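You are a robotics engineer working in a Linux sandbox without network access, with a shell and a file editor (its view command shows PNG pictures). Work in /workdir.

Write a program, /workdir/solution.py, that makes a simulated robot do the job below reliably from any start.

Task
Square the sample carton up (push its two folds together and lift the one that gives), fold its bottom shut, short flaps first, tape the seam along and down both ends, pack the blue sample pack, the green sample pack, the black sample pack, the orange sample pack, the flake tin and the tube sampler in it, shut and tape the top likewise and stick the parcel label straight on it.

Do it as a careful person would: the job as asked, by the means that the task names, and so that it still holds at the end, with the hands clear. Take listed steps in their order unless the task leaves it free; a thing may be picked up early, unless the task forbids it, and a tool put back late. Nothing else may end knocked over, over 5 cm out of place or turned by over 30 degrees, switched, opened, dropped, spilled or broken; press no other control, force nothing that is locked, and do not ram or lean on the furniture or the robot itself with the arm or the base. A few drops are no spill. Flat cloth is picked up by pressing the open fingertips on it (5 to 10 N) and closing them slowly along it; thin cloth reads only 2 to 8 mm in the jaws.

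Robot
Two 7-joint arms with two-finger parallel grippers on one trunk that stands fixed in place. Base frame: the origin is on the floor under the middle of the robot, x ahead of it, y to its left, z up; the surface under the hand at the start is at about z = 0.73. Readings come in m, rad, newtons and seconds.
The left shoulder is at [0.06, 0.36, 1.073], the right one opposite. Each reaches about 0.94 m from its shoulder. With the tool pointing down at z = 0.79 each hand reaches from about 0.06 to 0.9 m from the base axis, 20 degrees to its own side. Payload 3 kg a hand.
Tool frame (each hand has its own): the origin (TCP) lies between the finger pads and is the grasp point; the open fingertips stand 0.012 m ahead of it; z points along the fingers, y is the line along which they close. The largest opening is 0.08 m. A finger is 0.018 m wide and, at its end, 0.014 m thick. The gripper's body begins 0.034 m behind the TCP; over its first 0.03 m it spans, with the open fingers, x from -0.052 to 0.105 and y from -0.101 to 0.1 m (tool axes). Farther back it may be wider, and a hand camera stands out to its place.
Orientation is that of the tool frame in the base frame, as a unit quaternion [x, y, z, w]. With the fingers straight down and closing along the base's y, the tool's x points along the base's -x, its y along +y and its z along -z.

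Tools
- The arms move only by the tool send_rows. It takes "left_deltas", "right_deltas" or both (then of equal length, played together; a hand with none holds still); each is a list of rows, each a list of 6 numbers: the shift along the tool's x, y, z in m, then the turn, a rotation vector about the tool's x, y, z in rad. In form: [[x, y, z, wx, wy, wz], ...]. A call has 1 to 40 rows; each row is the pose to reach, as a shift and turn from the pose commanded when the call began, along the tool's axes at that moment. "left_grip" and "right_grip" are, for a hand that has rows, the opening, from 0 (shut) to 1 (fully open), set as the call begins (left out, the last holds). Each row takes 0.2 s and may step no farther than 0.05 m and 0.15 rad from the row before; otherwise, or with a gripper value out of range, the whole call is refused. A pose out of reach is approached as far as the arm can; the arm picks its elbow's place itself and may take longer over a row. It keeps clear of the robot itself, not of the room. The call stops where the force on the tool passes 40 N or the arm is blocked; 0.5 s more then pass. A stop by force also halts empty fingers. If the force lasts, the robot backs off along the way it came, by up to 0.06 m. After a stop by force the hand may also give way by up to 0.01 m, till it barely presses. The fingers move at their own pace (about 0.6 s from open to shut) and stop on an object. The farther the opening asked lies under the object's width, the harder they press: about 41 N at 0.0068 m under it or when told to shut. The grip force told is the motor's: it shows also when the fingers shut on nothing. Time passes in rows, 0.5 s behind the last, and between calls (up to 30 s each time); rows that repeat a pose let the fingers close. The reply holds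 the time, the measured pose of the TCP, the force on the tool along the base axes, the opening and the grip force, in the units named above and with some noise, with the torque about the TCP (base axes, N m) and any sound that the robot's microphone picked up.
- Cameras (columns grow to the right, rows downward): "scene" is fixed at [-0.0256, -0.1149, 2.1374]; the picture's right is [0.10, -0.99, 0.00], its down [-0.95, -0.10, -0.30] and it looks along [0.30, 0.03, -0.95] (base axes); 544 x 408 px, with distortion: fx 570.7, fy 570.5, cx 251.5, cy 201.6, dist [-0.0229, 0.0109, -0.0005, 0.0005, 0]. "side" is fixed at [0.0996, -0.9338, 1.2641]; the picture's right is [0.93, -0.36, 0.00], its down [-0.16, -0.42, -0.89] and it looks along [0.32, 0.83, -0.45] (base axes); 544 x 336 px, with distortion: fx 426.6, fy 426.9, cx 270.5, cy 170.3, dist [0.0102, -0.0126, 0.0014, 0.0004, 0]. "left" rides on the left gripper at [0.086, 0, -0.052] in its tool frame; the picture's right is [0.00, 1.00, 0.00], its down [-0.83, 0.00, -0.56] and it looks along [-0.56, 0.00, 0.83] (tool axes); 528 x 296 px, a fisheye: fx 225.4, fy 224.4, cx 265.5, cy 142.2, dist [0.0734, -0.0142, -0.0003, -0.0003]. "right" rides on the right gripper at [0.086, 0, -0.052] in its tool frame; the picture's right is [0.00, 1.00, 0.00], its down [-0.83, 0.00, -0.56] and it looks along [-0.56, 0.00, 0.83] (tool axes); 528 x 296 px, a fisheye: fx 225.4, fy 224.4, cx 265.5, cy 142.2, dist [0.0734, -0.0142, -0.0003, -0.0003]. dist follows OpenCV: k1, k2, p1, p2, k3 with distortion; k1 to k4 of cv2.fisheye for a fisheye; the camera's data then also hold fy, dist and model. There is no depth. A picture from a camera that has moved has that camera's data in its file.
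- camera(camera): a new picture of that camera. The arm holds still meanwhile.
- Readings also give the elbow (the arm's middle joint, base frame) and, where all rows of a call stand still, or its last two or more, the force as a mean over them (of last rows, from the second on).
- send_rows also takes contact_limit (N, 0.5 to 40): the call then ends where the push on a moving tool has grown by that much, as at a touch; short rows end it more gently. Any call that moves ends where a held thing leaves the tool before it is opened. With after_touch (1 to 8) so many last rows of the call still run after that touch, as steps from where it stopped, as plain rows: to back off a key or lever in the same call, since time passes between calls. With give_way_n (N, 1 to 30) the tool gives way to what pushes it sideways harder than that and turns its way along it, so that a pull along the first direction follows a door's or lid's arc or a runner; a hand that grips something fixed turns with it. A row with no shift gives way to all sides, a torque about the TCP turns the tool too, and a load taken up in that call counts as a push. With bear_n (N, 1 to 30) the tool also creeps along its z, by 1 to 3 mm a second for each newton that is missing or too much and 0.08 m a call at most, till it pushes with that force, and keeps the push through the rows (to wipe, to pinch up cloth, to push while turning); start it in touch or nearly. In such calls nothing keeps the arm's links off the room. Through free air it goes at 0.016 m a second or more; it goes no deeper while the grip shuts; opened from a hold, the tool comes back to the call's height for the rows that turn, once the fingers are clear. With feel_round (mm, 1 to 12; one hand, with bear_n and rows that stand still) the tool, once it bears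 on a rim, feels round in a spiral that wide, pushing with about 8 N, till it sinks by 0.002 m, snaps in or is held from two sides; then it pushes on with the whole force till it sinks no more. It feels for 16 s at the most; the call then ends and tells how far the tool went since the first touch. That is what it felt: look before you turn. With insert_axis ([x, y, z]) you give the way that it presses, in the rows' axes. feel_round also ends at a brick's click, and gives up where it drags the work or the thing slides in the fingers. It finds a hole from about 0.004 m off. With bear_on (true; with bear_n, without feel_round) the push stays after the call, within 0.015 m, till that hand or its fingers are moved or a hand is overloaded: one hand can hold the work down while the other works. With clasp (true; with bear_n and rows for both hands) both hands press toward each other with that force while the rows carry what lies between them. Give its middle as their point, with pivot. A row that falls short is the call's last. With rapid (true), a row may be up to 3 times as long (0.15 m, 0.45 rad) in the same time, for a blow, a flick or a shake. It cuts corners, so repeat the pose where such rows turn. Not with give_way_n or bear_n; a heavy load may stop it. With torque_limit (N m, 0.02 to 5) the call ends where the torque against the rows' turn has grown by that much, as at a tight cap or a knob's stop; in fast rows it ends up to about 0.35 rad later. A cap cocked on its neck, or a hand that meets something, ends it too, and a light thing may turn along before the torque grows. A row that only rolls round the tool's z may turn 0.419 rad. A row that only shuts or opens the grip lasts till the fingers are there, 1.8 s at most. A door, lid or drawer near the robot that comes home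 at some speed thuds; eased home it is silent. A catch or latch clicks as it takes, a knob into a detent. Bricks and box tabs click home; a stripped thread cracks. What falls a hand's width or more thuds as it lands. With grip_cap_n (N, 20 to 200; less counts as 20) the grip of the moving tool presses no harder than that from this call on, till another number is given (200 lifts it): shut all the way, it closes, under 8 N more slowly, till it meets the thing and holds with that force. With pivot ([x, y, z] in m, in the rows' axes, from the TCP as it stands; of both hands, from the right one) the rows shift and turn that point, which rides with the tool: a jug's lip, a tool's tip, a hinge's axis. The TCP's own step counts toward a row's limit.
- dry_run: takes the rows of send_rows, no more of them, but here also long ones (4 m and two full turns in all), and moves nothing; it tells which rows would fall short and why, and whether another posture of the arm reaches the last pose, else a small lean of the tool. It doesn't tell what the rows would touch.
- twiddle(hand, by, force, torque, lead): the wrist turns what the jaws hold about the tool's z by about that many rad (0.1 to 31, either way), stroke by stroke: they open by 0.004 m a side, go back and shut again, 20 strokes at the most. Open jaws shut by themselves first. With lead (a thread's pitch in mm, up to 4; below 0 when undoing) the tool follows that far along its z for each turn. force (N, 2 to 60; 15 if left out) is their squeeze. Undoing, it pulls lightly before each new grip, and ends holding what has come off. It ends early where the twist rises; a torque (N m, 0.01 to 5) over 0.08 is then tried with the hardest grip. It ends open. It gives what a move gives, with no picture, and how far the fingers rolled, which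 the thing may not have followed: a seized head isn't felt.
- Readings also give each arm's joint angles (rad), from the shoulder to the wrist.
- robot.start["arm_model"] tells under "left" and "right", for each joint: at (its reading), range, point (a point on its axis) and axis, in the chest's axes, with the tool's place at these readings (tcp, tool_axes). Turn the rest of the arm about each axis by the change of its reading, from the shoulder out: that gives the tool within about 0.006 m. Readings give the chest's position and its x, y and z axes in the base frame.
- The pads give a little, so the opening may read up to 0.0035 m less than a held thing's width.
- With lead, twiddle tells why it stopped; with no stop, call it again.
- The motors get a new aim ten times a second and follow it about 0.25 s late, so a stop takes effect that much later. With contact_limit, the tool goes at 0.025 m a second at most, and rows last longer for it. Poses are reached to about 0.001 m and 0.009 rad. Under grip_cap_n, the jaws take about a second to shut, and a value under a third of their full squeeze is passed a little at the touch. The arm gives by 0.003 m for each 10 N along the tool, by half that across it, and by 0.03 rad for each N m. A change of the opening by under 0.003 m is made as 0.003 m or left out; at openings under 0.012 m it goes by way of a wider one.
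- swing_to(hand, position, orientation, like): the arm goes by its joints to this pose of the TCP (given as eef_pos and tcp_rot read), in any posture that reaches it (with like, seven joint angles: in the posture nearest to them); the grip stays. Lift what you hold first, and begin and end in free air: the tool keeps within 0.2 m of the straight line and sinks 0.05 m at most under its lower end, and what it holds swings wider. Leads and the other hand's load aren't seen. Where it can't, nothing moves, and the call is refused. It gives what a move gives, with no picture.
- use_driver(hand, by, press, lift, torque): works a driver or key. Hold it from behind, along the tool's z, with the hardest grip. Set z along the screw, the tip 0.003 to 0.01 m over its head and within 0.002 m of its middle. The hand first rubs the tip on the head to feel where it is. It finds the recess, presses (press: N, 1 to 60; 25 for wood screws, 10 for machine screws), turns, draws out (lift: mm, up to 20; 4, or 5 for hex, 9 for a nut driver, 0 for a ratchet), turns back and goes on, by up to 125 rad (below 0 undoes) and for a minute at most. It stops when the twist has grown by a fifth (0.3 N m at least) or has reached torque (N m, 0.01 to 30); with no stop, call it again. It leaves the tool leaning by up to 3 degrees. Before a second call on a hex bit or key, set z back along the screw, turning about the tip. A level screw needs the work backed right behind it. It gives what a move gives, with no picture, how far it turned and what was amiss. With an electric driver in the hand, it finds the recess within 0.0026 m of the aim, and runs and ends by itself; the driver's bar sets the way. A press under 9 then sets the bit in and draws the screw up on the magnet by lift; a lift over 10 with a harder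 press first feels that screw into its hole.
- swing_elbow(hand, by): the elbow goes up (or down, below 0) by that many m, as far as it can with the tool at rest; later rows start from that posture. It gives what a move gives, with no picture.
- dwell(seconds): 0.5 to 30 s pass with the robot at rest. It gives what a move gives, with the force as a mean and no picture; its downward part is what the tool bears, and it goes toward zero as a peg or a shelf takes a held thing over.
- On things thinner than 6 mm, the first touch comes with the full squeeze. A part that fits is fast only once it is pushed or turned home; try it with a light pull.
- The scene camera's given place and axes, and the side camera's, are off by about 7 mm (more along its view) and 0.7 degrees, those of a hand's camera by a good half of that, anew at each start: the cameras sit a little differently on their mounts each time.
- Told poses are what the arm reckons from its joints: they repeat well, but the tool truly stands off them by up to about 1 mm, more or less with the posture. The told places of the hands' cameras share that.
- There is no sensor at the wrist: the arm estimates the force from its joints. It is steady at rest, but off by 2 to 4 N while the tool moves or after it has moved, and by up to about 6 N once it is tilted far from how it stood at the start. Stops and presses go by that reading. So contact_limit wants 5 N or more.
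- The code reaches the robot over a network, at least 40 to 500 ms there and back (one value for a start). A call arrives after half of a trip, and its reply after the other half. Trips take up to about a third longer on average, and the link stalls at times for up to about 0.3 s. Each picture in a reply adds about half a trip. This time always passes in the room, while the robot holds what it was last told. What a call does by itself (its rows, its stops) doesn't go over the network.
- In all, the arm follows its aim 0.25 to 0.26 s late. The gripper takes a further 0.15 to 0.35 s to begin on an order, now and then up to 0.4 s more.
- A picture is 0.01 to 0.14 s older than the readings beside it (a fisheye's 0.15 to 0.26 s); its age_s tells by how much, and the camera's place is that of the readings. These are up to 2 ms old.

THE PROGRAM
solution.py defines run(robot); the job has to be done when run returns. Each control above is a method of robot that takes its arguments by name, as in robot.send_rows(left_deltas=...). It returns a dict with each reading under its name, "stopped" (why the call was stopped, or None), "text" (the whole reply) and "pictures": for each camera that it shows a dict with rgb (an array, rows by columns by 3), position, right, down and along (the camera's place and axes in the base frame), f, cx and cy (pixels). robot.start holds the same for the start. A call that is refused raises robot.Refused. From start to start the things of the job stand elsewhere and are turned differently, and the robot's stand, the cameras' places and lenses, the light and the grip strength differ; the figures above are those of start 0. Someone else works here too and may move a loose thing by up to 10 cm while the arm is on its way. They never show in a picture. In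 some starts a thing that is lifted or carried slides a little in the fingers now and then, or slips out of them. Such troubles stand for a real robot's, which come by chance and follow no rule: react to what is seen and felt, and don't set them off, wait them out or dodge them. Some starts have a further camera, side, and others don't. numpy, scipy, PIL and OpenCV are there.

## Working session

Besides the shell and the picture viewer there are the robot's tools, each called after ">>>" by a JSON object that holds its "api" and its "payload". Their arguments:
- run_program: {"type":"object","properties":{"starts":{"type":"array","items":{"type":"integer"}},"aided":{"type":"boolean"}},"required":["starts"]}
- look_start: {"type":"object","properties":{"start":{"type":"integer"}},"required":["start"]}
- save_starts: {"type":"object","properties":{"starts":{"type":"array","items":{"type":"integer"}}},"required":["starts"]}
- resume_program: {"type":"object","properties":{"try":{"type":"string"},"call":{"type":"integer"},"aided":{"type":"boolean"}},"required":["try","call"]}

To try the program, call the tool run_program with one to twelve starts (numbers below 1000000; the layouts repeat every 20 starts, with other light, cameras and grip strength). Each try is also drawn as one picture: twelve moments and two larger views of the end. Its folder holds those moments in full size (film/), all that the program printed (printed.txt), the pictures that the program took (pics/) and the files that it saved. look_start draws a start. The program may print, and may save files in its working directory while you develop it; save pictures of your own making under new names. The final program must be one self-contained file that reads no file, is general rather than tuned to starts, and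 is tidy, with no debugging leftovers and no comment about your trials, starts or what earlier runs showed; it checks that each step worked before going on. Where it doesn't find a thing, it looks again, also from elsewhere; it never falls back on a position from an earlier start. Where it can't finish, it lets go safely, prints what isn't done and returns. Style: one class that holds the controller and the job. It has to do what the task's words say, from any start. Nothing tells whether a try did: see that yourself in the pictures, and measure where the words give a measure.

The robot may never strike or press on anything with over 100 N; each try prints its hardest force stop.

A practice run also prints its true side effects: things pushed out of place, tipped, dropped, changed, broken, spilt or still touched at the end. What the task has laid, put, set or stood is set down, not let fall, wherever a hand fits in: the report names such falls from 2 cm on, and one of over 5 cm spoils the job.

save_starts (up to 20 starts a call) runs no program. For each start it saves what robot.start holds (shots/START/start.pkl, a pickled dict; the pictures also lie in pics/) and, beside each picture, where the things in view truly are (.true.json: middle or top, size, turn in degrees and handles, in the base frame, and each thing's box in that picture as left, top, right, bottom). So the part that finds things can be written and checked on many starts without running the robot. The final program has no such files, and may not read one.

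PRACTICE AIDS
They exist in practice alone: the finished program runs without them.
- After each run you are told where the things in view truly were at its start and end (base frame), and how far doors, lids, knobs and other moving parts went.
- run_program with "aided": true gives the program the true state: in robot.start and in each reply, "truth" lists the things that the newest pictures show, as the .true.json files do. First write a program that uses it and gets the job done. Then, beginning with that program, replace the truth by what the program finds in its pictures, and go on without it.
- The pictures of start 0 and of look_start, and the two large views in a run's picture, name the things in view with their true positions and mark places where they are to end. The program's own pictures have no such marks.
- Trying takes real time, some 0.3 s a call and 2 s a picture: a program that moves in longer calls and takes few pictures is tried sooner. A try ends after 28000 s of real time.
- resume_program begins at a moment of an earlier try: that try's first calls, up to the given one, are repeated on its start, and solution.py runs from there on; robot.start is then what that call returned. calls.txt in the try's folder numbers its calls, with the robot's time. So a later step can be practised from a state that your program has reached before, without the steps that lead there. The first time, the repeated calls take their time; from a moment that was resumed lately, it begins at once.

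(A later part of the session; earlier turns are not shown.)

>>> {"api": "run_program", "payload": {"starts": [40,41,42,44,45,46,47,71,74,75,76,79], "aided": true}}

```text
start 40: the program ran to its end; ended at 1166 s after 531 calls; force stops 0; side effects: none; picture: runs/083_start40/film.png
truly, at the start (base frame, m): sample carton middle [0.381, 0.001, 0.732], turned -91.0 degrees; sample pack middle [0.251, 0.193, 0.752], turned -1.0 degrees; sample carton inside top [0.336, 0.002, 0.813], turned -91.0 degrees; sample pack middle [0.339, 0.192, 0.752], turned -1.0 degrees; sample pack middle [0.427, 0.191, 0.752], turned -1.0 degrees; sample pack middle [0.515, 0.19, 0.752], turned -1.0 degrees; flake tin middle [0.304, 0.314, 0.753], turned -91.0 degrees; tube sampler middle [0.454, 0.313, 0.757], turned -91.0 degrees; parcel label middle [0.423, -0.515, 0.805], turned -90.0 degrees; carton leaflet middle [0.714, -0.033, 0.863], turned -82.0 degrees; sample carton back top flap middle [0.47, -0.16, 0.741], turned to 0.0 degrees (shut 90.0, open 0.0); sample carton front top flap middle [0.472, 0.0, 0.732], turned to 0.0 degrees (shut 90.0, open 0.0); sample board middle [0.384, 0.244, 0.735], turned -91.0 degrees; sample carton left top flap middle [0.469, 0.035, 0.738], turned to 0.0 degrees (shut 90.0, open 0.0); sample carton back wall middle [0.378, -0.159, 0.741], turned to 178.0 degrees (shut 90.0, open 0.0); sample carton right wall middle [0.378, -0.194, 0.735], turned to 2.0 degrees (shut 90.0, open 0.0)
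truly, at the end (base frame, m): sample carton middle [0.372, 0.007, 0.782], turned 31.0 degrees; sample pack middle [0.458, -0.034, 0.749], turned 31.0 degrees; sample carton inside top [0.414, -0.064, 0.738], turned 31.0 degrees; sample pack middle [0.379, -0.082, 0.748], turned 30.0 degrees; sample pack middle [0.458, -0.034, 0.772], turned 31.0 degrees; sample pack middle [0.377, -0.083, 0.772], turned 30.0 degrees; flake tin middle [0.45, -0.041, 0.795], turned -150.0 degrees; tube sampler middle [0.378, -0.081, 0.799], turned -150.0 degrees; parcel label middle [0.44, -0.103, 0.835], turned -60.0 degrees; sample carton left top flap middle [0.349, -0.102, 0.829], turned to 89.9 degrees (shut 90.0, open 0.0); sample carton front top flap middle [0.393, -0.028, 0.833], turned to 90.2 degrees (shut 90.0, open 0.0); sample carton back top flap middle [0.436, -0.099, 0.833], turned to 90.1 degrees (shut 90.0, open 0.0); sample carton right top flap middle [0.48, -0.025, 0.829], turned to 89.9 degrees (shut 90.0, open 0.0); sample carton left wall middle [0.314, -0.123, 0.782], turned to 89.5 degrees (shut 90.0, open 0.0); sample carton back wall middle [0.457, -0.134, 0.782], turned to 90.5 degrees (shut 90.0, open 0.0); sample carton right wall middle [0.515, -0.004, 0.782], turned to 89.5 degrees (shut 90.0, open 0.0)
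truly, parts that move: sample carton back top flap turns from 90 (shut) to 0 (open) degrees: 0 at the start, -101.7 to 90.6 on the way, 90.1 at the end; sample carton front top flap turns from 90 (shut) to 0 (open) degrees: 0 at the start, -103.4 to 90.3 on the way, 90.2 at the end; sample carton left top flap turns from 90 (shut) to 0 (open) degrees: 0 at the start, -99.5 to 93.9 on the way, 89.9 at the end; sample carton back wall turns from 90 (shut) to 0 (open) degrees: 178 at the start, 45 to 178 on the way, 90.5 at the end; sample carton right wall turns from 90 (shut) to 0 (open) degrees: 2 at the start, 2 to 135 on the way, 89.5 at the end; sample carton left wall turns from 90 (shut) to 0 (open) degrees: 2 at the start, 2 to 135 on the way, 89.5 at the end; sample carton left bottom flap turns from 90 (shut) to 0 (open) degrees: 0 at the start, 0 to 133.2 on the way, 89.7 at the end; sample carton right bottom flap turns from 90 (shut) to 0 (open) degrees: -0 at the start, -0 to 132.7 on the way, 89.7 at the end
done: call 531 t=1165

start 41: the program ran to its end; ended at 1194 s after 523 calls; force stops 0; side effects: none; picture: runs/083_start41/film.png
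truly, at the start (base frame, m): sample carton middle [0.449, 0.003, 0.732], turned -93.0 degrees; sample pack middle [0.306, 0.204, 0.752], turned 0.0 degrees; sample carton inside top [0.405, 0.005, 0.813], turned -93.0 degrees; sample pack middle [0.394, 0.203, 0.752], turned 0.0 degrees; sample pack middle [0.482, 0.203, 0.752], turned 0.0 degrees; sample pack middle [0.57, 0.203, 0.752], turned 0.0 degrees; flake tin middle [0.358, 0.326, 0.753], turned -90.0 degrees; tube sampler middle [0.508, 0.325, 0.757], turned -90.0 degrees; parcel label middle [0.391, -0.509, 0.805], turned -98.0 degrees; sample board middle [0.438, 0.255, 0.735], turned -90.0 degrees; muslin middle [0.613, 0.49, 0.752], its own corners [[0.62, 0.526, 0.731], [0.713, 0.522, 0.75], [0.549, 0.49, 0.772], [0.479, 0.506, 0.735]], 20% lying open; sample carton back top flap middle [0.533, -0.161, 0.741], turned to 0.0 degrees (shut 90.0, open 0.0); carton leaflet middle [0.722, 0.063, 0.863], turned -91.0 degrees; sample carton front top flap middle [0.54, -0.002, 0.732], turned to 0.0 degrees (shut 90.0, open 0.0); sample carton back wall middle [0.441, -0.157, 0.741], turned to 178.0 degrees (shut 90.0, open 0.0); red tape gun middle [0.447, -0.342, 0.759], turned 4.0 degrees
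truly, at the end (base frame, m): sample carton middle [0.417, -0.034, 0.782], turned -176.0 degrees; sample pack middle [0.36, 0.042, 0.749], turned -174.0 degrees; sample carton inside top [0.412, 0.048, 0.738], turned -176.0 degrees; sample pack middle [0.455, 0.049, 0.749], turned -176.0 degrees; sample pack middle [0.367, 0.045, 0.771], turned -177.0 degrees; sample pack middle [0.457, 0.049, 0.772], turned -177.0 degrees; flake tin middle [0.372, 0.043, 0.795], turned 4.0 degrees; tube sampler middle [0.453, 0.047, 0.799], turned 3.0 degrees; parcel label middle [0.415, 0.008, 0.835], turned 93.0 degrees; sample carton back top flap middle [0.41, 0.089, 0.833], turned to 90.1 degrees (shut 90.0, open 0.0); sample carton front top flap middle [0.415, 0.007, 0.833], turned to 90.2 degrees (shut 90.0, open 0.0); sample carton right top flap middle [0.336, 0.043, 0.829], turned to 89.9 degrees (shut 90.0, open 0.0); sample carton back wall middle [0.407, 0.13, 0.782], turned to 90.1 degrees (shut 90.0, open 0.0); sample carton left top flap middle [0.488, 0.053, 0.829], turned to 89.9 degrees (shut 90.0, open 0.0); sample carton right wall middle [0.296, 0.041, 0.782], turned to 89.9 degrees (shut 90.0, open 0.0); sample carton back bottom flap middle [0.41, 0.089, 0.732], turned to 90.0 degrees (shut 90.0, open 0.0)
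truly, parts that move: sample carton back top flap turns from 90 (shut) to 0 (open) degrees: 0 at the start, -103.3 to 90.8 on the way, 90.1 at the end; sample carton front top flap turns from 90 (shut) to 0 (open) degrees: 0 at the start, -101.6 to 90.3 on the way, 90.2 at the end; sample carton back wall turns from 90 (shut) to 0 (open) degrees: 178 at the start, 45 to 178 on the way, 90.1 at the end; sample carton left wall turns from 90 (shut) to 0 (open) degrees: 2 at the start, 2 to 135 on the way, 89.9 at the end; sample carton left bottom flap turns from 90 (shut) to 0 (open) degrees: 0 at the start, 0 to 133.6 on the way, 89.7 at the end; sample carton left top flap turns from 90 (shut) to 0 (open) degrees: 0 at the start, -100 to 98.3 on the way, 89.9 at the end; sample carton right wall turns from 90 (shut) to 0 (open) degrees: 2 at the start, 2 to 135 on the way, 89.9 at the end; sample carton right bottom flap turns from 90 (shut) to 0 (open) degrees: -0 at the start, -0 to 132.7 on the way, 89.7 at the end
Trouble in packing the flake tin: the carton has been moved
done: call 523 t=1194

start 42: the program ran to its end; ended at 1571 s after 589 calls; force stops 6, the hardest at 48 N; side effects: none; picture: runs/083_start42/film.png
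truly, at the start (base frame, m): sample carton middle [0.38, 0.0, 0.732], turned -90.0 degrees; sample pack middle [0.266, 0.194, 0.752], turned 2.0 degrees; sample carton inside top [0.335, 0.0, 0.813], turned -90.0 degrees; sample pack middle [0.354, 0.197, 0.752], turned 2.0 degrees; sample pack middle [0.442, 0.201, 0.752], turned 2.0 degrees; sample pack middle [0.53, 0.204, 0.752], turned 2.0 degrees; flake tin middle [0.313, 0.318, 0.753], turned -88.0 degrees; tube sampler middle [0.463, 0.324, 0.757], turned -88.0 degrees; parcel label middle [0.447, -0.512, 0.805], turned -93.0 degrees; sample board middle [0.396, 0.251, 0.735], turned -88.0 degrees; muslin middle [0.563, 0.49, 0.752], its own corners [[0.57, 0.526, 0.731], [0.663, 0.522, 0.75], [0.499, 0.49, 0.772], [0.429, 0.506, 0.735]], 20% lying open; sample carton back top flap middle [0.471, -0.16, 0.741], turned to 0.0 degrees (shut 90.0, open 0.0); sample carton back wall middle [0.38, -0.16, 0.741], turned to 178.0 degrees (shut 90.0, open 0.0); carton leaflet middle [0.716, 0.093, 0.863], turned -99.0 degrees; sample carton front top flap middle [0.471, 0.0, 0.732], turned to 0.0 degrees (shut 90.0, open 0.0); sample carton left top flap middle [0.467, 0.035, 0.738], turned to 0.0 degrees (shut 90.0, open 0.0)
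truly, at the end (base frame, m): sample carton middle [0.424, -0.114, 0.782], turned -110.0 degrees; sample pack middle [0.331, -0.138, 0.749], turned -109.0 degrees; sample carton inside top [0.347, -0.087, 0.738], turned -110.0 degrees; sample pack middle [0.364, -0.047, 0.749], turned -111.0 degrees; sample pack middle [0.332, -0.131, 0.772], turned -109.0 degrees; sample pack middle [0.363, -0.045, 0.772], turned -111.0 degrees; flake tin middle [0.336, -0.128, 0.795], turned 71.0 degrees; tube sampler middle [0.361, -0.05, 0.8], turned 70.0 degrees; parcel label middle [0.447, -0.512, 0.805], turned -93.0 degrees; sample carton right top flap middle [0.321, -0.158, 0.829], turned to 90.0 degrees (shut 90.0, open 0.0); sample carton left top flap middle [0.373, -0.015, 0.829], turned to 90.0 degrees (shut 90.0, open 0.0); sample carton front top flap middle [0.386, -0.101, 0.833], turned to 90.3 degrees (shut 90.0, open 0.0); sample carton back top flap middle [0.308, -0.073, 0.833], turned to 90.3 degrees (shut 90.0, open 0.0); sample carton right wall middle [0.307, -0.196, 0.782], turned to 89.9 degrees (shut 90.0, open 0.0); sample carton left wall middle [0.387, 0.023, 0.782], turned to 89.9 degrees (shut 90.0, open 0.0); sample carton back wall middle [0.27, -0.059, 0.782], turned to 90.1 degrees (shut 90.0, open 0.0)
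truly, parts that move: sample carton back top flap turns from 90 (shut) to 0 (open) degrees: 0 at the start, -103.2 to 90.8 on the way, 90.3 at the end; sample carton back wall turns from 90 (shut) to 0 (open) degrees: 178 at the start, 45 to 178 on the way, 90.1 at the end; sample carton front top flap turns from 90 (shut) to 0 (open) degrees: 0 at the start, -102.3 to 90.3 on the way, 90.3 at the end; sample carton left top flap turns from 90 (shut) to 0 (open) degrees: 0 at the start, -100.5 to 98.2 on the way, 90 at the end; sample carton left wall turns from 90 (shut) to 0 (open) degrees: 2 at the start, 2 to 135.1 on the way, 89.9 at the end; sample carton left bottom flap turns from 90 (shut) to 0 (open) degrees: 0 at the start, 0 to 134.2 on the way, 89.7 at the end; sample carton right bottom flap turns from 90 (shut) to 0 (open) degrees: -0 at the start, -0.1 to 134.2 on the way, 89.7 at the end; sample carton back bottom flap turns from 90 (shut) to 0 (open) degrees: 0 at the start, -104.1 to 90.3 on the way, 90 at the end
Trouble in taping the top: stopped in row 2 (right hand): the force on the tool passed its limit at 40 N (the readings are from after the stop); the commanded pose is now the measured one
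Trouble in taping the top: stopped in row 10 (left hand): the force on the tool passed its limit at 40 N (the readings are from after the stop); the commanded pose is now the measured one
Trouble in taping the top: stopped in row 3 (right hand): the force on the tool passed its limit at 43 N (the readings are from after the stop); the commanded pose is now the measured one
Trouble in taping the top: stopped in row 10 (left hand): the force on the tool passed its limit at 48 N (the readings are from after the stop) (hand on the other arm); the commanded pose is now the measured one
FAILED 17 taping the top call 589

start 44: the program ran to its end; ended at 803 s after 362 calls; force stops 0; side effects: none; picture: runs/083_start44/film.png
truly, at the start (base frame, m): sample pack middle [0.309, 0.193, 0.752], turned 3.0 degrees; sample carton inside top [0.518, -0.081, 0.813], turned 178.0 degrees; sample pack middle [0.396, 0.198, 0.752], turned 3.0 degrees; sample pack middle [0.484, 0.203, 0.752], turned 3.0 degrees; sample pack middle [0.572, 0.207, 0.752], turned 3.0 degrees; flake tin middle [0.354, 0.317, 0.753], turned -87.0 degrees; tube sampler middle [0.503, 0.326, 0.757], turned -87.0 degrees; parcel label middle [0.439, -0.508, 0.805], turned -93.0 degrees; sample carton left top flap middle [0.548, -0.214, 0.738], turned to 0.0 degrees (shut 90.0, open 0.0); sample carton front top flap middle [0.513, -0.216, 0.732], turned to 0.0 degrees (shut 90.0, open 0.0); red tape gun middle [0.418, -0.323, 0.759], turned 2.0 degrees; sample board middle [0.437, 0.252, 0.735], turned -87.0 degrees; sample carton left wall middle [0.551, -0.126, 0.738], turned to 2.0 degrees (shut 90.0, open 0.0); sample carton back top flap middle [0.353, -0.211,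 0.741], turned to 0.0 degrees (shut 90.0, open 0.0); sample carton back wall middle [0.356, -0.119, 0.741], turned to 178.0 degrees (shut 90.0, open 0.0); sample carton left bottom flap middle [0.554, -0.039, 0.738], turned to 0.0 degrees (shut 90.0, open 0.0)
truly, at the end (base frame, m): sample carton middle [0.448, 0.009, 0.861], turned -150.0 degrees; sample pack middle [0.309, 0.193, 0.752], turned 3.0 degrees; sample carton inside top [0.489, -0.061, 0.906], turned -150.0 degrees; sample pack middle [0.396, 0.198, 0.752], turned 3.0 degrees; sample pack middle [0.484, 0.203, 0.752], turned 3.0 degrees; sample pack middle [0.572, 0.207, 0.752], turned 3.0 degrees; flake tin middle [0.354, 0.317, 0.753], turned -87.0 degrees; tube sampler middle [0.503, 0.326, 0.757], turned -87.0 degrees; parcel label middle [0.439, -0.508, 0.805], turned -93.0 degrees; sample carton right bottom flap middle [0.423, -0.1, 0.908], turned to 90.0 degrees (shut 90.0, open 0.0); sample carton front bottom flap middle [0.468, -0.026, 0.912], turned to 90.3 degrees (shut 90.0, open 0.0); sample carton back bottom flap middle [0.51, -0.097, 0.912], turned to 90.0 degrees (shut 90.0, open 0.0); sample carton left bottom flap middle [0.555, -0.023, 0.908], turned to 90.0 degrees (shut 90.0, open 0.0); sample carton right wall middle [0.388, -0.121, 0.861], turned to 89.8 degrees (shut 90.0, open 0.0); sample carton back wall middle [0.53, -0.132, 0.861], turned to 90.2 degrees (shut 90.0, open 0.0); sample carton left wall middle [0.59, -0.002, 0.861], turned to 89.8 degrees (shut 90.0, open 0.0)
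truly, parts that move: sample carton left top flap turns from 90 (shut) to 0 (open) degrees: 0 at the start, 0 to 0.4 on the way, 0.3 at the end; sample carton front top flap turns from 90 (shut) to 0 (open) degrees: 0 at the start, 0 to 0.4 on the way, 0.4 at the end; sample carton left wall turns from 90 (shut) to 0 (open) degrees: 2 at the start, 2 to 135 on the way, 89.8 at the end; sample carton back top flap turns from 90 (shut) to 0 (open) degrees: 0 at the start, -1 to 0.6 on the way, 0.6 at the end; sample carton back wall turns from 90 (shut) to 0 (open) degrees: 178 at the start, 45 to 178 on the way, 90.2 at the end; sample carton left bottom flap turns from 90 (shut) to 0 (open) degrees: 0 at the start, 0 to 133.1 on the way, 90 at the end; sample carton back bottom flap turns from 90 (shut) to 0 (open) degrees: 0 at the start, -104.2 to 90.3 on the way, 90 at the end; sample carton right bottom flap turns from 90 (shut) to 0 (open) degrees: -0 at the start, -0.1 to 134.4 on the way, 90 at the end
Trouble in taping the bottom: stopped in row 14 (right hand): the held thing left the tool; the commanded pose is now the measured one
Trouble in turning the carton over: the tape gun was not found
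Trouble in turning the carton over: the tape gun was not found
Trouble in turning the carton over: the tape gun was not found
Trouble in turning the carton over: the tape gun was not found
FAILED 7 turning the carton over call 362

start 45: the program ran to its end; ended at 507 s after 207 calls; force stops 0; side effects: none; picture: runs/083_start45/film.png
truly, at the start (base frame, m): sample carton middle [0.396, -0.05, 0.732], turned -84.0 degrees; sample pack middle [0.249, 0.154, 0.752], turned 2.0 degrees; sample carton inside top [0.352, -0.054, 0.813], turned -84.0 degrees; sample pack middle [0.337, 0.157, 0.752], turned 2.0 degrees; sample pack middle [0.425, 0.16, 0.752], turned 2.0 degrees; sample pack middle [0.513, 0.163, 0.752], turned 2.0 degrees; flake tin middle [0.297, 0.278, 0.753], turned -88.0 degrees; tube sampler middle [0.447, 0.283, 0.757], turned -88.0 degrees; parcel label middle [0.43, -0.56, 0.805], turned -88.0 degrees; carton leaflet middle [0.697, -0.02, 0.863], turned -87.0 degrees; sample carton back top flap middle [0.504, -0.199, 0.741], turned to 0.0 degrees (shut 90.0, open 0.0); sample carton front top flap middle [0.487, -0.04, 0.732], turned to 0.0 degrees (shut 90.0, open 0.0); sample carton left top flap middle [0.479, -0.006, 0.738], turned to 0.0 degrees (shut 90.0, open 0.0); sample carton back wall middle [0.413, -0.209, 0.741], turned to 178.0 degrees (shut 90.0, open 0.0); sample carton right wall middle [0.416, -0.244, 0.735], turned to 2.0 degrees (shut 90.0, open 0.0); sample carton left wall middle [0.392, -0.015, 0.738], turned to 2.0 degrees (shut 90.0, open 0.0)
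truly, at the end (base frame, m): sample carton middle [0.31, -0.059, 0.861], turned -120.0 degrees; sample pack middle [0.249, 0.154, 0.752], turned 2.0 degrees; sample carton inside top [0.381, -0.101, 0.906], turned -120.0 degrees; sample pack middle [0.337, 0.157, 0.752], turned 2.0 degrees; sample pack middle [0.425, 0.16, 0.752], turned 2.0 degrees; sample pack middle [0.513, 0.163, 0.752], turned 2.0 degrees; flake tin middle [0.297, 0.278, 0.753], turned -88.0 degrees; tube sampler middle [0.447, 0.283, 0.757], turned -88.0 degrees; parcel label middle [0.43, -0.56, 0.805], turned -88.0 degrees; sample carton front bottom flap middle [0.335, -0.074, 0.941], turned to 44.0 degrees (shut 90.0, open 0.0); sample carton right bottom flap middle [0.343, -0.166, 0.91], turned to 87.2 degrees (shut 90.0, open 0.0); sample carton back bottom flap middle [0.427, -0.126, 0.94], turned to 46.9 degrees (shut 90.0, open 0.0); sample carton left bottom flap middle [0.42, -0.034, 0.91], turned to 87.4 degrees (shut 90.0, open 0.0); sample carton right wall middle [0.323, -0.201, 0.861], turned to 90.5 degrees (shut 90.0, open 0.0); sample carton left wall middle [0.441, 0.001, 0.861], turned to 90.5 degrees (shut 90.0, open 0.0); sample carton back wall middle [0.453, -0.141, 0.861], turned to 89.5 degrees (shut 90.0, open 0.0)
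truly, parts that move: sample carton back top flap turns from 90 (shut) to 0 (open) degrees: 0 at the start, 0 to 0.5 on the way, 0.1 at the end; sample carton front top flap turns from 90 (shut) to 0 (open) degrees: 0 at the start, 0 to 0.4 on the way, 0.4 at the end; sample carton left top flap turns from 90 (shut) to 0 (open) degrees: 0 at the start, 0 to 0.3 on the way, 0.2 at the end; sample carton back wall turns from 90 (shut) to 0 (open) degrees: 178 at the start, 45 to 178 on the way, 89.5 at the end; sample carton right wall turns from 90 (shut) to 0 (open) degrees: 2 at the start, 2 to 135 on the way, 90.5 at the end; sample carton left wall turns from 90 (shut) to 0 (open) degrees: 2 at the start, 2 to 135 on the way, 90.5 at the end; sample carton right bottom flap turns from 90 (shut) to 0 (open) degrees: -0 at the start, -0.1 to 134 on the way, 87.2 at the end; sample carton left bottom flap turns from 90 (shut) to 0 (open) degrees: 0 at the start, 0 to 133.3 on the way, 87.4 at the end
Trouble in taping the bottom: the tape gun was not caught
Trouble in taping the bottom: the tape gun was not caught
Trouble in taping the bottom: the tape gun was not caught
Trouble in taping the bottom: the tape gun was not caught
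FAILED 6 taping the bottom call 207

start 46: the program ran to its end; ended at 1088 s after 527 calls; force stops 0; side effects: none; picture: runs/083_start46/film.png
truly, at the start (base frame, m): sample carton middle [0.462, -0.043, 0.732], turned -86.0 degrees; sample pack middle [0.351, 0.16, 0.752], turned 0.0 degrees; sample carton inside top [0.417, -0.046, 0.813], turned -86.0 degrees; sample pack middle [0.439, 0.16, 0.752], turned 0.0 degrees; sample pack middle [0.527, 0.16, 0.752], turned 0.0 degrees; sample pack middle [0.615, 0.16, 0.752], turned 0.0 degrees; flake tin middle [0.402, 0.282, 0.753], turned -90.0 degrees; tube sampler middle [0.552, 0.282, 0.757], turned -90.0 degrees; parcel label middle [0.527, -0.57, 0.805], turned -89.0 degrees; sample board middle [0.482, 0.212, 0.735], turned -90.0 degrees; muslin middle [0.663, 0.44, 0.752], its own corners [[0.67, 0.476, 0.731], [0.763, 0.472, 0.75], [0.599, 0.44, 0.772], [0.529, 0.456, 0.735]], 20% lying open; sample carton back top flap middle [0.564, -0.196, 0.741], turned to 0.1 degrees (shut 90.0, open 0.0); sample carton back wall middle [0.473, -0.202, 0.741], turned to 178.0 degrees (shut 90.0, open 0.0); sample carton front top flap middle [0.553, -0.036, 0.732], turned to 0.1 degrees (shut 90.0, open 0.0); sample carton back bottom flap middle [0.382, -0.209, 0.741], turned to 0.1 degrees (shut 90.0, open 0.0); sample carton left top flap middle [0.547, -0.002, 0.738], turned to 0.1 degrees (shut 90.0, open 0.0)
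truly, at the end (base frame, m): sample carton middle [0.499, -0.027, 0.782], turned 21.0 degrees; sample pack middle [0.587, -0.078, 0.749], turned 21.0 degrees; sample carton inside top [0.528, -0.103, 0.738], turned 21.0 degrees; sample pack middle [0.495, -0.113, 0.748], turned 21.0 degrees; sample pack middle [0.573, -0.083, 0.772], turned 22.0 degrees; sample pack middle [0.489, -0.114, 0.771], turned 21.0 degrees; flake tin middle [0.565, -0.081, 0.795], turned -158.0 degrees; tube sampler middle [0.49, -0.114, 0.799], turned -159.0 degrees; parcel label middle [0.538, -0.132, 0.835], turned 112.0 degrees; sample carton left top flap middle [0.458, -0.131, 0.829], turned to 89.9 degrees (shut 90.0, open 0.0); sample carton front top flap middle [0.513, -0.065, 0.833], turned to 90.2 degrees (shut 90.0, open 0.0); sample carton back top flap middle [0.544, -0.141, 0.833], turned to 90.1 degrees (shut 90.0, open 0.0); sample carton right top flap middle [0.599, -0.075, 0.829], turned to 89.9 degrees (shut 90.0, open 0.0); sample carton left wall middle [0.42, -0.146, 0.782], turned to 89.8 degrees (shut 90.0, open 0.0); sample carton back wall middle [0.558, -0.179, 0.782], turned to 90.2 degrees (shut 90.0, open 0.0); sample carton left bottom flap middle [0.458, -0.131, 0.735], turned to 89.7 degrees (shut 90.0, open 0.0)
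truly, parts that move: sample carton back top flap turns from 90 (shut) to 0 (open) degrees: 0.1 at the start, -102.6 to 90.8 on the way, 90.1 at the end; sample carton back wall turns from 90 (shut) to 0 (open) degrees: 178 at the start, 45 to 178 on the way, 90.2 at the end; sample carton front top flap turns from 90 (shut) to 0 (open) degrees: 0.1 at the start, -102.2 to 90.3 on the way, 90.2 at the end; sample carton back bottom flap turns from 90 (shut) to 0 (open) degrees: 0.1 at the start, -104.5 to 90.3 on the way, 90 at the end; sample carton left top flap turns from 90 (shut) to 0 (open) degrees: 0.1 at the start, -99 to 98.2 on the way, 89.9 at the end; sample carton left wall turns from 90 (shut) to 0 (open) degrees: 2 at the start, 2 to 135 on the way, 89.8 at the end; sample carton left bottom flap turns from 90 (shut) to 0 (open) degrees: 0.1 at the start, 0.1 to 133.4 on the way, 89.7 at the end; sample carton right bottom flap turns from 90 (shut) to 0 (open) degrees: -0.1 at the start, -0.1 to 134.3 on the way, 89.7 at the end
Trouble in turning the carton over: the carton has been moved
done: call 527 t=1087

start 47: the program ran to its end; ended at 283 s after 153 calls; force stops 0; side effects: none; picture: runs/083_start47/film.png
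truly, at the start (base frame, m): sample carton middle [0.489, 0.108, 0.732], turned -92.0 degrees; sample pack middle [0.313, 0.303, 0.752], turned 0.0 degrees; sample carton inside top [0.445, 0.109, 0.813], turned -92.0 degrees; sample pack middle [0.401, 0.303, 0.752], turned 0.0 degrees; sample pack middle [0.489, 0.303, 0.752], turned 0.0 degrees; sample pack middle [0.577, 0.303, 0.752], turned 0.0 degrees; flake tin middle [0.365, 0.425, 0.753], turned -90.0 degrees; tube sampler middle [0.515, 0.425, 0.757], turned -90.0 degrees; parcel label middle [0.508, -0.407, 0.805], turned -93.0 degrees; carton leaflet middle [0.751, -0.001, 0.863], turned -92.0 degrees; sample carton back top flap middle [0.575, -0.055, 0.741], turned to 0.0 degrees (shut 90.0, open 0.0); sample carton front top flap middle [0.581, 0.104, 0.732], turned to 0.0 degrees (shut 90.0, open 0.0); sample carton left top flap middle [0.578, 0.14, 0.738], turned to 0.0 degrees (shut 90.0, open 0.0); sample carton back wall middle [0.484, -0.052, 0.741], turned to 178.0 degrees (shut 90.0, open 0.0); sample carton left wall middle [0.491, 0.143, 0.738], turned to 2.0 degrees (shut 90.0, open 0.0); sample board middle [0.445, 0.355, 0.735], turned -90.0 degrees
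truly, at the end (base frame, m): sample carton middle [0.326, 0.093, 0.732], turned -80.0 degrees; sample pack middle [0.313, 0.303, 0.752], turned 0.0 degrees; sample carton inside top [0.282, 0.086, 0.814], turned -80.0 degrees; sample pack middle [0.401, 0.303, 0.752], turned 0.0 degrees; sample pack middle [0.489, 0.303, 0.752], turned 0.0 degrees; sample pack middle [0.577, 0.303, 0.752], turned 0.0 degrees; flake tin middle [0.365, 0.425, 0.753], turned -90.0 degrees; tube sampler middle [0.515, 0.425, 0.757], turned -90.0 degrees; parcel label middle [0.508, -0.407, 0.805], turned -93.0 degrees; sample carton back wall middle [0.354, -0.064, 0.741], turned to 178.0 degrees (shut 90.0, open 0.0); sample carton left wall middle [0.32, 0.128, 0.738], turned to 2.0 degrees (shut 90.0, open 0.0); sample carton back bottom flap middle [0.264, -0.08, 0.741], turned to 0.3 degrees (shut 90.0, open 0.0); sample carton left top flap middle [0.406, 0.143, 0.738], turned to 0.4 degrees (shut 90.0, open 0.0); sample carton front top flap middle [0.416, 0.109, 0.732], turned to 0.0 degrees (shut 90.0, open 0.0); sample carton left bottom flap middle [0.234, 0.113, 0.738], turned to 0.4 degrees (shut 90.0, open 0.0); sample carton back top flap middle [0.444, -0.048, 0.741], turned to 0.3 degrees (shut 90.0, open 0.0)
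truly, parts that move: sample carton back top flap turns from 90 (shut) to 0 (open) degrees: 0 at the start, 0 to 0.5 on the way, 0.3 at the end; sample carton front top flap turns from 90 (shut) to 0 (open) degrees: 0 at the start, 0 to 0.1 on the way, 0 at the end; sample carton left top flap turns from 90 (shut) to 0 (open) degrees: 0 at the start, 0 to 0.4 on the way, 0.4 at the end; sample carton back wall turns from 90 (shut) to 0 (open) degrees: 178 at the start, 178 to 178 on the way, 178 at the end; sample carton left wall turns from 90 (shut) to 0 (open) degrees: 2 at the start, 2 to 2 on the way, 2 at the end; sample carton left bottom flap turns from 90 (shut) to 0 (open) degrees: 0 at the start, 0 to 0.4 on the way, 0.4 at the end; sample carton front bottom flap turns from 90 (shut) to 0 (open) degrees: 0 at the start, 0 to 0.1 on the way, -0 at the end; sample carton right bottom flap turns from 90 (shut) to 0 (open) degrees: -0 at the start, -0.1 to -0 on the way, 0 at the end
Trouble in squaring the carton up: something lies beside a fold
Trouble in squaring the carton up: something lies beside a fold
Trouble in squaring the carton up: something lies beside a fold
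Trouble in squaring the carton up: something lies beside a fold
FAILED 1 squaring the carton up call 153

start 71: the program ran to its end; ended at 1083 s after 521 calls; force stops 1, the hardest at 40 N; side effects: none; picture: runs/083_start71/film.png
truly, at the start (base frame, m): sample carton middle [0.441, 0.098, 0.732], turned -83.0 degrees; sample pack middle [0.303, 0.298, 0.752], turned 4.0 degrees; sample carton inside top [0.397, 0.092, 0.813], turned -83.0 degrees; sample pack middle [0.39, 0.304, 0.752], turned 4.0 degrees; sample pack middle [0.478, 0.311, 0.752], turned 4.0 degrees; sample pack middle [0.566, 0.317, 0.752], turned 4.0 degrees; flake tin middle [0.346, 0.424, 0.753], turned -86.0 degrees; tube sampler middle [0.495, 0.434, 0.757], turned -86.0 degrees; parcel label middle [0.446, -0.411, 0.805], turned -96.0 degrees; muslin middle [0.613, 0.59, 0.752], its own corners [[0.62, 0.626, 0.731], [0.714, 0.622, 0.75], [0.549, 0.59, 0.772], [0.479, 0.606, 0.735]], 20% lying open; sample board middle [0.431, 0.359, 0.735], turned -86.0 degrees; sample carton back wall middle [0.461, -0.061, 0.741], turned to 178.0 degrees (shut 90.0, open 0.0); sample carton back top flap middle [0.552, -0.05, 0.741], turned to 0.0 degrees (shut 90.0, open 0.0); sample carton front top flap middle [0.532, 0.109, 0.732], turned to 0.0 degrees (shut 90.0, open 0.0); sample carton left wall middle [0.437, 0.133, 0.738], turned to 2.0 degrees (shut 90.0, open 0.0); sample carton left top flap middle [0.524, 0.143, 0.738], turned to 0.0 degrees (shut 90.0, open 0.0)
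truly, at the end (base frame, m): sample carton middle [0.458, 0.153, 0.782], turned 0.0 degrees; sample pack middle [0.513, 0.075, 0.749], turned 1.0 degrees; sample carton inside top [0.458, 0.071, 0.738], turned 0.0 degrees; sample pack middle [0.419, 0.074, 0.748], turned 0.0 degrees; sample pack middle [0.513, 0.073, 0.772], turned 1.0 degrees; sample pack middle [0.419, 0.074, 0.771], turned 1.0 degrees; flake tin middle [0.501, 0.073, 0.795], turned 180.0 degrees; tube sampler middle [0.419, 0.069, 0.799], turned -179.0 degrees; parcel label middle [0.46, 0.026, 0.835], turned -90.0 degrees; sample carton back top flap middle [0.459, 0.03, 0.833], turned to 90.2 degrees (shut 90.0, open 0.0); sample carton front top flap middle [0.458, 0.112, 0.833], turned to 90.2 degrees (shut 90.0, open 0.0); sample carton left top flap middle [0.382, 0.071, 0.829], turned to 89.9 degrees (shut 90.0, open 0.0); sample carton back wall middle [0.459, -0.011, 0.782], turned to 90.1 degrees (shut 90.0, open 0.0); sample carton right top flap middle [0.535, 0.072, 0.829], turned to 89.9 degrees (shut 90.0, open 0.0); sample carton left wall middle [0.342, 0.07, 0.782], turned to 89.9 degrees (shut 90.0, open 0.0); sample carton back bottom flap middle [0.459, 0.03, 0.732], turned to 90.0 degrees (shut 90.0, open 0.0)
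truly, parts that move: sample carton back wall turns from 90 (shut) to 0 (open) degrees: 178 at the start, 45 to 178 on the way, 90.1 at the end; sample carton back top flap turns from 90 (shut) to 0 (open) degrees: 0 at the start, -102.4 to 90.9 on the way, 90.2 at the end; sample carton front top flap turns from 90 (shut) to 0 (open) degrees: 0 at the start, -102 to 90.3 on the way, 90.2 at the end; sample carton left wall turns from 90 (shut) to 0 (open) degrees: 2 at the start, 2 to 135 on the way, 89.9 at the end; sample carton left top flap turns from 90 (shut) to 0 (open) degrees: 0 at the start, -99.8 to 99.4 on the way, 89.9 at the end; sample carton left bottom flap turns from 90 (shut) to 0 (open) degrees: 0 at the start, 0 to 133 on the way, 89.7 at the end; sample carton right bottom flap turns from 90 (shut) to 0 (open) degrees: -0 at the start, -0 to 133.2 on the way, 89.7 at the end; sample carton right wall turns from 90 (shut) to 0 (open) degrees: 2 at the start, 2 to 135 on the way, 89.9 at the end
Trouble in standing it up: the carton has been moved
Trouble in packing the flake tin: stopped in row 6 (left hand): the held thing left the tool; the commanded pose is now the measured one
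Trouble in shutting the top: stopped in row 25 (left hand): the force on the tool passed its limit at 40 N (the readings are from after the stop); the commanded pose is now the measured one
done: call 521 t=1083

start 74: the program ran to its end; ended at 140 s after 81 calls; force stops 0; side effects: none; picture: runs/083_start74/film.png
truly, at the start (base frame, m): sample carton middle [0.43, 0.05, 0.732], turned -90.0 degrees; sample pack middle [0.299, 0.242, 0.752], turned 2.0 degrees; sample carton inside top [0.385, 0.05, 0.813], turned -90.0 degrees; sample pack middle [0.386, 0.244, 0.752], turned 2.0 degrees; sample pack middle [0.474, 0.247, 0.752], turned 2.0 degrees; sample pack middle [0.562, 0.25, 0.752], turned 2.0 degrees; flake tin middle [0.346, 0.365, 0.753], turned -88.0 degrees; tube sampler middle [0.496, 0.37, 0.757], turned -88.0 degrees; parcel label middle [0.454, -0.453, 0.805], turned -89.0 degrees; sample carton back wall middle [0.43, -0.11, 0.741], turned to 178.0 degrees (shut 90.0, open 0.0); sample carton back bottom flap middle [0.339, -0.11, 0.741], turned to 0.0 degrees (shut 90.0, open 0.0); sample board middle [0.429, 0.298, 0.735], turned -88.0 degrees; sample carton left wall middle [0.43, 0.085, 0.738], turned to 2.0 degrees (shut 90.0, open 0.0); sample carton back top flap middle [0.521, -0.11, 0.741], turned to 0.0 degrees (shut 90.0, open 0.0); sample carton front bottom flap middle [0.339, 0.05, 0.732], turned to 0.0 degrees (shut 90.0, open 0.0); sample carton left bottom flap middle [0.343, 0.085, 0.738], turned to 0.0 degrees (shut 90.0, open 0.0)
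truly, at the end (base frame, m): sample pack middle [0.299, 0.242, 0.752], turned 2.0 degrees; sample carton inside top [0.387, 0.046, 0.813], turned -109.0 degrees; sample pack middle [0.386, 0.244, 0.752], turned 2.0 degrees; sample pack middle [0.474, 0.247, 0.752], turned 2.0 degrees; sample pack middle [0.562, 0.25, 0.752], turned 2.0 degrees; flake tin middle [0.346, 0.365, 0.753], turned -88.0 degrees; tube sampler middle [0.496, 0.37, 0.757], turned -88.0 degrees; parcel label middle [0.454, -0.453, 0.805], turned -89.0 degrees; sample carton left bottom flap middle [0.359, 0.094, 0.738], turned to 0.0 degrees (shut 90.0, open 0.0); sample carton back wall middle [0.377, -0.119, 0.741], turned to 178.0 degrees (shut 90.0, open 0.0); sample carton front bottom flap middle [0.343, 0.062, 0.732], turned to 0.1 degrees (shut 90.0, open 0.0); sample carton back bottom flap middle [0.29, -0.089, 0.741], turned to 0.0 degrees (shut 90.0, open 0.0); sample carton left wall middle [0.441, 0.065, 0.738], turned to 2.0 degrees (shut 90.0, open 0.0); sample carton back top flap middle [0.463, -0.149, 0.741], turned to -0.0 degrees (shut 90.0, open 0.0); sample carton left top flap middle [0.524, 0.036, 0.738], turned to 0.0 degrees (shut 90.0, open 0.0); sample carton front top flap middle [0.516, 0.001, 0.732], turned to 0.1 degrees (shut 90.0, open 0.0)
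truly, parts that move: sample carton back wall turns from 90 (shut) to 0 (open) degrees: 178 at the start, 178 to 178 on the way, 178 at the end; sample carton back bottom flap turns from 90 (shut) to 0 (open) degrees: 0 at the start, 0 to 0 on the way, 0 at the end; sample carton left wall turns from 90 (shut) to 0 (open) degrees: 2 at the start, 2 to 2 on the way, 2 at the end; sample carton back top flap turns from 90 (shut) to 0 (open) degrees: 0 at the start, 0 to 0 on the way, -0 at the end; sample carton front bottom flap turns from 90 (shut) to 0 (open) degrees: 0 at the start, 0 to 0.1 on the way, 0.1 at the end; sample carton left bottom flap turns from 90 (shut) to 0 (open) degrees: 0 at the start, 0 to 0 on the way, 0 at the end; sample carton left top flap turns from 90 (shut) to 0 (open) degrees: 0 at the start, 0 to 0 on the way, 0 at the end; sample carton right wall turns from 90 (shut) to 0 (open) degrees: 2 at the start, 2 to 2 on the way, 2 at the end
Trouble in squaring the carton up: something lies beside a fold
Trouble in squaring the carton up: something lies beside a fold
Trouble in squaring the carton up: something lies beside a fold
Trouble in squaring the carton up: something lies beside a fold
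FAILED 1 squaring the carton up call 81

start 75: the program ran to its end; ended at 955 s after 445 calls; force stops 0; side effects: none; picture: runs/083_start75/film.png
truly, at the start (base frame, m): sample carton middle [0.494, 0.11, 0.732], turned -89.0 degrees; sample pack middle [0.361, 0.308, 0.752], turned -2.0 degrees; sample carton inside top [0.449, 0.109, 0.813], turned -89.0 degrees; sample pack middle [0.449, 0.305, 0.752], turned -2.0 degrees; sample pack middle [0.537, 0.302, 0.752], turned -2.0 degrees; sample pack middle [0.625, 0.3, 0.752], turned -2.0 degrees; flake tin middle [0.417, 0.428, 0.753], turned -92.0 degrees; tube sampler middle [0.567, 0.424, 0.757], turned -92.0 degrees; parcel label middle [0.498, -0.411, 0.805], turned -91.0 degrees; carton leaflet middle [0.797, 0.073, 0.863], turned -86.0 degrees; sample carton back top flap middle [0.587, -0.049, 0.741], turned to 0.0 degrees (shut 90.0, open 0.0); sample board middle [0.495, 0.356, 0.735], turned -92.0 degrees; sample carton back wall middle [0.495, -0.05, 0.741], turned to 178.0 degrees (shut 90.0, open 0.0); sample carton front top flap middle [0.585, 0.111, 0.732], turned to 0.0 degrees (shut 90.0, open 0.0); sample carton left top flap middle [0.581, 0.146, 0.738], turned to 0.0 degrees (shut 90.0, open 0.0); red tape gun middle [0.504, -0.238, 0.759], turned -4.0 degrees
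truly, at the end (base frame, m): sample carton middle [0.439, 0.121, 0.782], turned 20.0 degrees; sample pack middle [0.517, 0.064, 0.749], turned 22.0 degrees; sample carton inside top [0.467, 0.044, 0.738], turned 20.0 degrees; sample pack middle [0.43, 0.032, 0.748], turned 20.0 degrees; sample pack middle [0.517, 0.061, 0.772], turned 20.0 degrees; sample pack middle [0.43, 0.031, 0.771], turned 20.0 degrees; flake tin middle [0.507, 0.06, 0.795], turned -161.0 degrees; tube sampler middle [0.429, 0.032, 0.799], turned -160.0 degrees; parcel label middle [0.498, -0.411, 0.805], turned -91.0 degrees; sample carton left top flap middle [0.39, 0.016, 0.853], turned to 54.7 degrees (shut 90.0, open 0.0); sample carton back top flap middle [0.51, -0.065, 0.854], turned to -59.6 degrees (shut 90.0, open 0.0); sample carton left wall middle [0.359, 0.004, 0.782], turned to 89.2 degrees (shut 90.0, open 0.0); sample carton back wall middle [0.498, -0.032, 0.782], turned to 90.8 degrees (shut 90.0, open 0.0); sample carton left bottom flap middle [0.397, 0.018, 0.735], turned to 89.7 degrees (shut 90.0, open 0.0); red tape gun middle [0.5, -0.233, 0.759], turned -4.0 degrees; sample carton right top flap middle [0.544, 0.071, 0.848], turned to 62.7 degrees (shut 90.0, open 0.0)
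truly, parts that move: sample carton back top flap turns from 90 (shut) to 0 (open) degrees: 0 at the start, -102.6 to 0.6 on the way, -59.6 at the end; sample carton back wall turns from 90 (shut) to 0 (open) degrees: 178 at the start, 45 to 178 on the way, 90.8 at the end; sample carton front top flap turns from 90 (shut) to 0 (open) degrees: 0 at the start, -103 to 0.7 on the way, -60.8 at the end; sample carton left top flap turns from 90 (shut) to 0 (open) degrees: 0 at the start, -100 to 95.5 on the way, 54.7 at the end; sample carton left bottom flap turns from 90 (shut) to 0 (open) degrees: 0 at the start, 0 to 134 on the way, 89.7 at the end; sample carton left wall turns from 90 (shut) to 0 (open) degrees: 2 at the start, 2 to 135 on the way, 89.2 at the end; sample carton back bottom flap turns from 90 (shut) to 0 (open) degrees: 0 at the start, -104.5 to 90.3 on the way, 90 at the end; sample carton right bottom flap turns from 90 (shut) to 0 (open) degrees: -0 at the start, -0 to 132.6 on the way, 89.7 at the end
Trouble in packing the blue sample pack: stopped in row 6 (left hand): the held thing left the tool; the commanded pose is now the measured one
Trouble in shutting the top: row 1 steps farther than a row can; nothing moved
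Trouble in taping the top: a pose was out of reach
Trouble in taping the top: a pose was out of reach
Trouble in taping the top: a pose was out of reach
Trouble in taping the top: a pose was out of reach
FAILED 17 taping the top call 444

start 76: the program ran to its end; ended at 965 s after 451 calls; force stops 0; side effects: none; picture: runs/083_start76/film.png
truly, at the start (base frame, m): sample carton middle [0.538, 0.045, 0.732], turned -84.0 degrees; sample pack middle [0.401, 0.263, 0.752], turned -3.0 degrees; sample carton inside top [0.493, 0.04, 0.813], turned -84.0 degrees; sample pack middle [0.489, 0.258, 0.752], turned -3.0 degrees; sample pack middle [0.576, 0.253, 0.752], turned -3.0 degrees; sample pack middle [0.664, 0.248, 0.752], turned -3.0 degrees; flake tin middle [0.459, 0.382, 0.753], turned -93.0 degrees; tube sampler middle [0.609, 0.374, 0.757], turned -93.0 degrees; parcel label middle [0.544, -0.461, 0.805], turned -95.0 degrees; sample carton back wall middle [0.556, -0.114, 0.741], turned to 178.0 degrees (shut 90.0, open 0.0); sample carton back bottom flap middle [0.465, -0.125, 0.741], turned to 0.0 degrees (shut 90.0, open 0.0); sample carton right wall middle [0.56, -0.149, 0.735], turned to 2.0 degrees (shut 90.0, open 0.0); sample carton right bottom flap middle [0.473, -0.159, 0.735], turned to -0.0 degrees (shut 90.0, open 0.0); sample carton back top flap middle [0.647, -0.104, 0.741], turned to 0.0 degrees (shut 90.0, open 0.0); sample carton front bottom flap middle [0.447, 0.034, 0.732], turned to 0.0 degrees (shut 90.0, open 0.0); sample carton left wall middle [0.534, 0.079, 0.738], turned to 2.0 degrees (shut 90.0, open 0.0)
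truly, at the end (base frame, m): sample carton middle [0.545, 0.074, 0.782], turned -10.0 degrees; sample pack middle [0.583, -0.016, 0.749], turned -11.0 degrees; sample carton inside top [0.531, -0.007, 0.738], turned -10.0 degrees; sample pack middle [0.495, 0.001, 0.748], turned -11.0 degrees; sample pack middle [0.58, -0.016, 0.772], turned -11.0 degrees; sample pack middle [0.492, -0.001, 0.771], turned -10.0 degrees; flake tin middle [0.574, -0.01, 0.795], turned 170.0 degrees; tube sampler middle [0.491, 0.001, 0.799], turned 170.0 degrees; parcel label middle [0.522, -0.04, 0.835], turned 80.0 degrees; sample carton back top flap middle [0.524, -0.047, 0.833], turned to 90.1 degrees (shut 90.0, open 0.0); sample carton front top flap middle [0.538, 0.034, 0.833], turned to 90.2 degrees (shut 90.0, open 0.0); sample carton left top flap middle [0.456, 0.006, 0.829], turned to 89.9 degrees (shut 90.0, open 0.0); sample carton back wall middle [0.517, -0.087, 0.782], turned to 90.2 degrees (shut 90.0, open 0.0); sample carton right top flap middle [0.606, -0.02, 0.829], turned to 89.9 degrees (shut 90.0, open 0.0); sample carton left wall middle [0.416, 0.013, 0.782], turned to 89.8 degrees (shut 90.0, open 0.0); sample carton back bottom flap middle [0.524, -0.047, 0.732], turned to 90.0 degrees (shut 90.0, open 0.0)
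truly, parts that move: sample carton back wall turns from 90 (shut) to 0 (open) degrees: 178 at the start, 45 to 178 on the way, 90.2 at the end; sample carton back bottom flap turns from 90 (shut) to 0 (open) degrees: 0 at the start, -103.5 to 90.3 on the way, 90 at the end; sample carton right wall turns from 90 (shut) to 0 (open) degrees: 2 at the start, 2 to 135 on the way, 89.8 at the end; sample carton right bottom flap turns from 90 (shut) to 0 (open) degrees: -0 at the start, -0 to 133 on the way, 89.7 at the end; sample carton back top flap turns from 90 (shut) to 0 (open) degrees: 0 at the start, -102.8 to 90.8 on the way, 90.1 at the end; sample carton front bottom flap turns from 90 (shut) to 0 (open) degrees: 0 at the start, -104.3 to 90.3 on the way, 90 at the end; sample carton left wall turns from 90 (shut) to 0 (open) degrees: 2 at the start, 2 to 135 on the way, 89.8 at the end; sample carton left bottom flap turns from 90 (shut) to 0 (open) degrees: 0 at the start, 0 to 132.7 on the way, 89.7 at the end
done: call 451 t=965

start 79: the program ran to its end; ended at 1062 s after 462 calls; force stops 0; side effects: none; picture: runs/083_start79/film.png
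truly, at the start (base frame, m): sample carton middle [0.524, 0.113, 0.732], turned -86.0 degrees; sample pack middle [0.368, 0.318, 0.752], turned 1.0 degrees; sample carton inside top [0.479, 0.11, 0.813], turned -86.0 degrees; sample pack middle [0.456, 0.32, 0.752], turned 1.0 degrees; sample pack middle [0.544, 0.322, 0.752], turned 1.0 degrees; sample pack middle [0.632, 0.324, 0.752], turned 1.0 degrees; flake tin middle [0.417, 0.441, 0.753], turned -89.0 degrees; tube sampler middle [0.567, 0.445, 0.757], turned -89.0 degrees; parcel label middle [0.519, -0.408, 0.805], turned -89.0 degrees; sample board middle [0.499, 0.373, 0.735], turned -89.0 degrees; sample carton back wall middle [0.534, -0.047, 0.741], turned to 178.0 degrees (shut 90.0, open 0.0); sample carton back top flap middle [0.625, -0.041, 0.741], turned to 0.0 degrees (shut 90.0, open 0.0); sample carton right top flap middle [0.623, -0.076, 0.735], turned to -0.0 degrees (shut 90.0, open 0.0); sample carton back bottom flap middle [0.443, -0.052, 0.741], turned to 0.0 degrees (shut 90.0, open 0.0); sample carton front top flap middle [0.615, 0.119, 0.732], turned to 0.0 degrees (shut 90.0, open 0.0); sample carton left wall middle [0.521, 0.148, 0.738], turned to 2.0 degrees (shut 90.0, open 0.0)
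truly, at the end (base frame, m): sample carton middle [0.475, 0.125, 0.782], turned 27.0 degrees; sample pack middle [0.559, 0.077, 0.749], turned 27.0 degrees; sample carton inside top [0.512, 0.052, 0.738], turned 27.0 degrees; sample pack middle [0.473, 0.036, 0.749], turned 27.0 degrees; sample pack middle [0.552, 0.076, 0.772], turned 27.0 degrees; sample pack middle [0.474, 0.033, 0.772], turned 26.0 degrees; flake tin middle [0.553, 0.074, 0.795], turned -152.0 degrees; tube sampler middle [0.475, 0.035, 0.799], turned -153.0 degrees; parcel label middle [0.526, 0.02, 0.835], turned 117.0 degrees; sample carton left top flap middle [0.444, 0.018, 0.829], turned to 89.9 degrees (shut 90.0, open 0.0); sample carton front top flap middle [0.493, 0.089, 0.833], turned to 90.2 degrees (shut 90.0, open 0.0); sample carton back top flap middle [0.53, 0.016, 0.833], turned to 90.1 degrees (shut 90.0, open 0.0); sample carton right top flap middle [0.58, 0.087, 0.829], turned to 89.9 degrees (shut 90.0, open 0.0); sample carton left wall middle [0.408, 0.0, 0.782], turned to 89.9 degrees (shut 90.0, open 0.0); sample carton back wall middle [0.549, -0.021, 0.782], turned to 90.1 degrees (shut 90.0, open 0.0); sample carton left bottom flap middle [0.444, 0.018, 0.735], turned to 89.7 degrees (shut 90.0, open 0.0)
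truly, parts that move: sample carton back wall turns from 90 (shut) to 0 (open) degrees: 178 at the start, 45 to 178 on the way, 90.1 at the end; sample carton back top flap turns from 90 (shut) to 0 (open) degrees: 0 at the start, -102.2 to 90.3 on the way, 90.1 at the end; sample carton right top flap turns from 90 (shut) to 0 (open) degrees: -0 at the start, -98.9 to 105.8 on the way, 89.9 at the end; sample carton back bottom flap turns from 90 (shut) to 0 (open) degrees: 0 at the start, -103.2 to 90.3 on the way, 90 at the end; sample carton front top flap turns from 90 (shut) to 0 (open) degrees: 0 at the start, -103.5 to 90.8 on the way, 90.2 at the end; sample carton left wall turns from 90 (shut) to 0 (open) degrees: 2 at the start, 2 to 135 on the way, 89.9 at the end; sample carton left bottom flap turns from 90 (shut) to 0 (open) degrees: 0 at the start, 0 to 133.9 on the way, 89.7 at the end; sample carton right bottom flap turns from 90 (shut) to 0 (open) degrees: -0 at the start, -0 to 133.4 on the way, 89.7 at the end
done: call 462 t=1061
```

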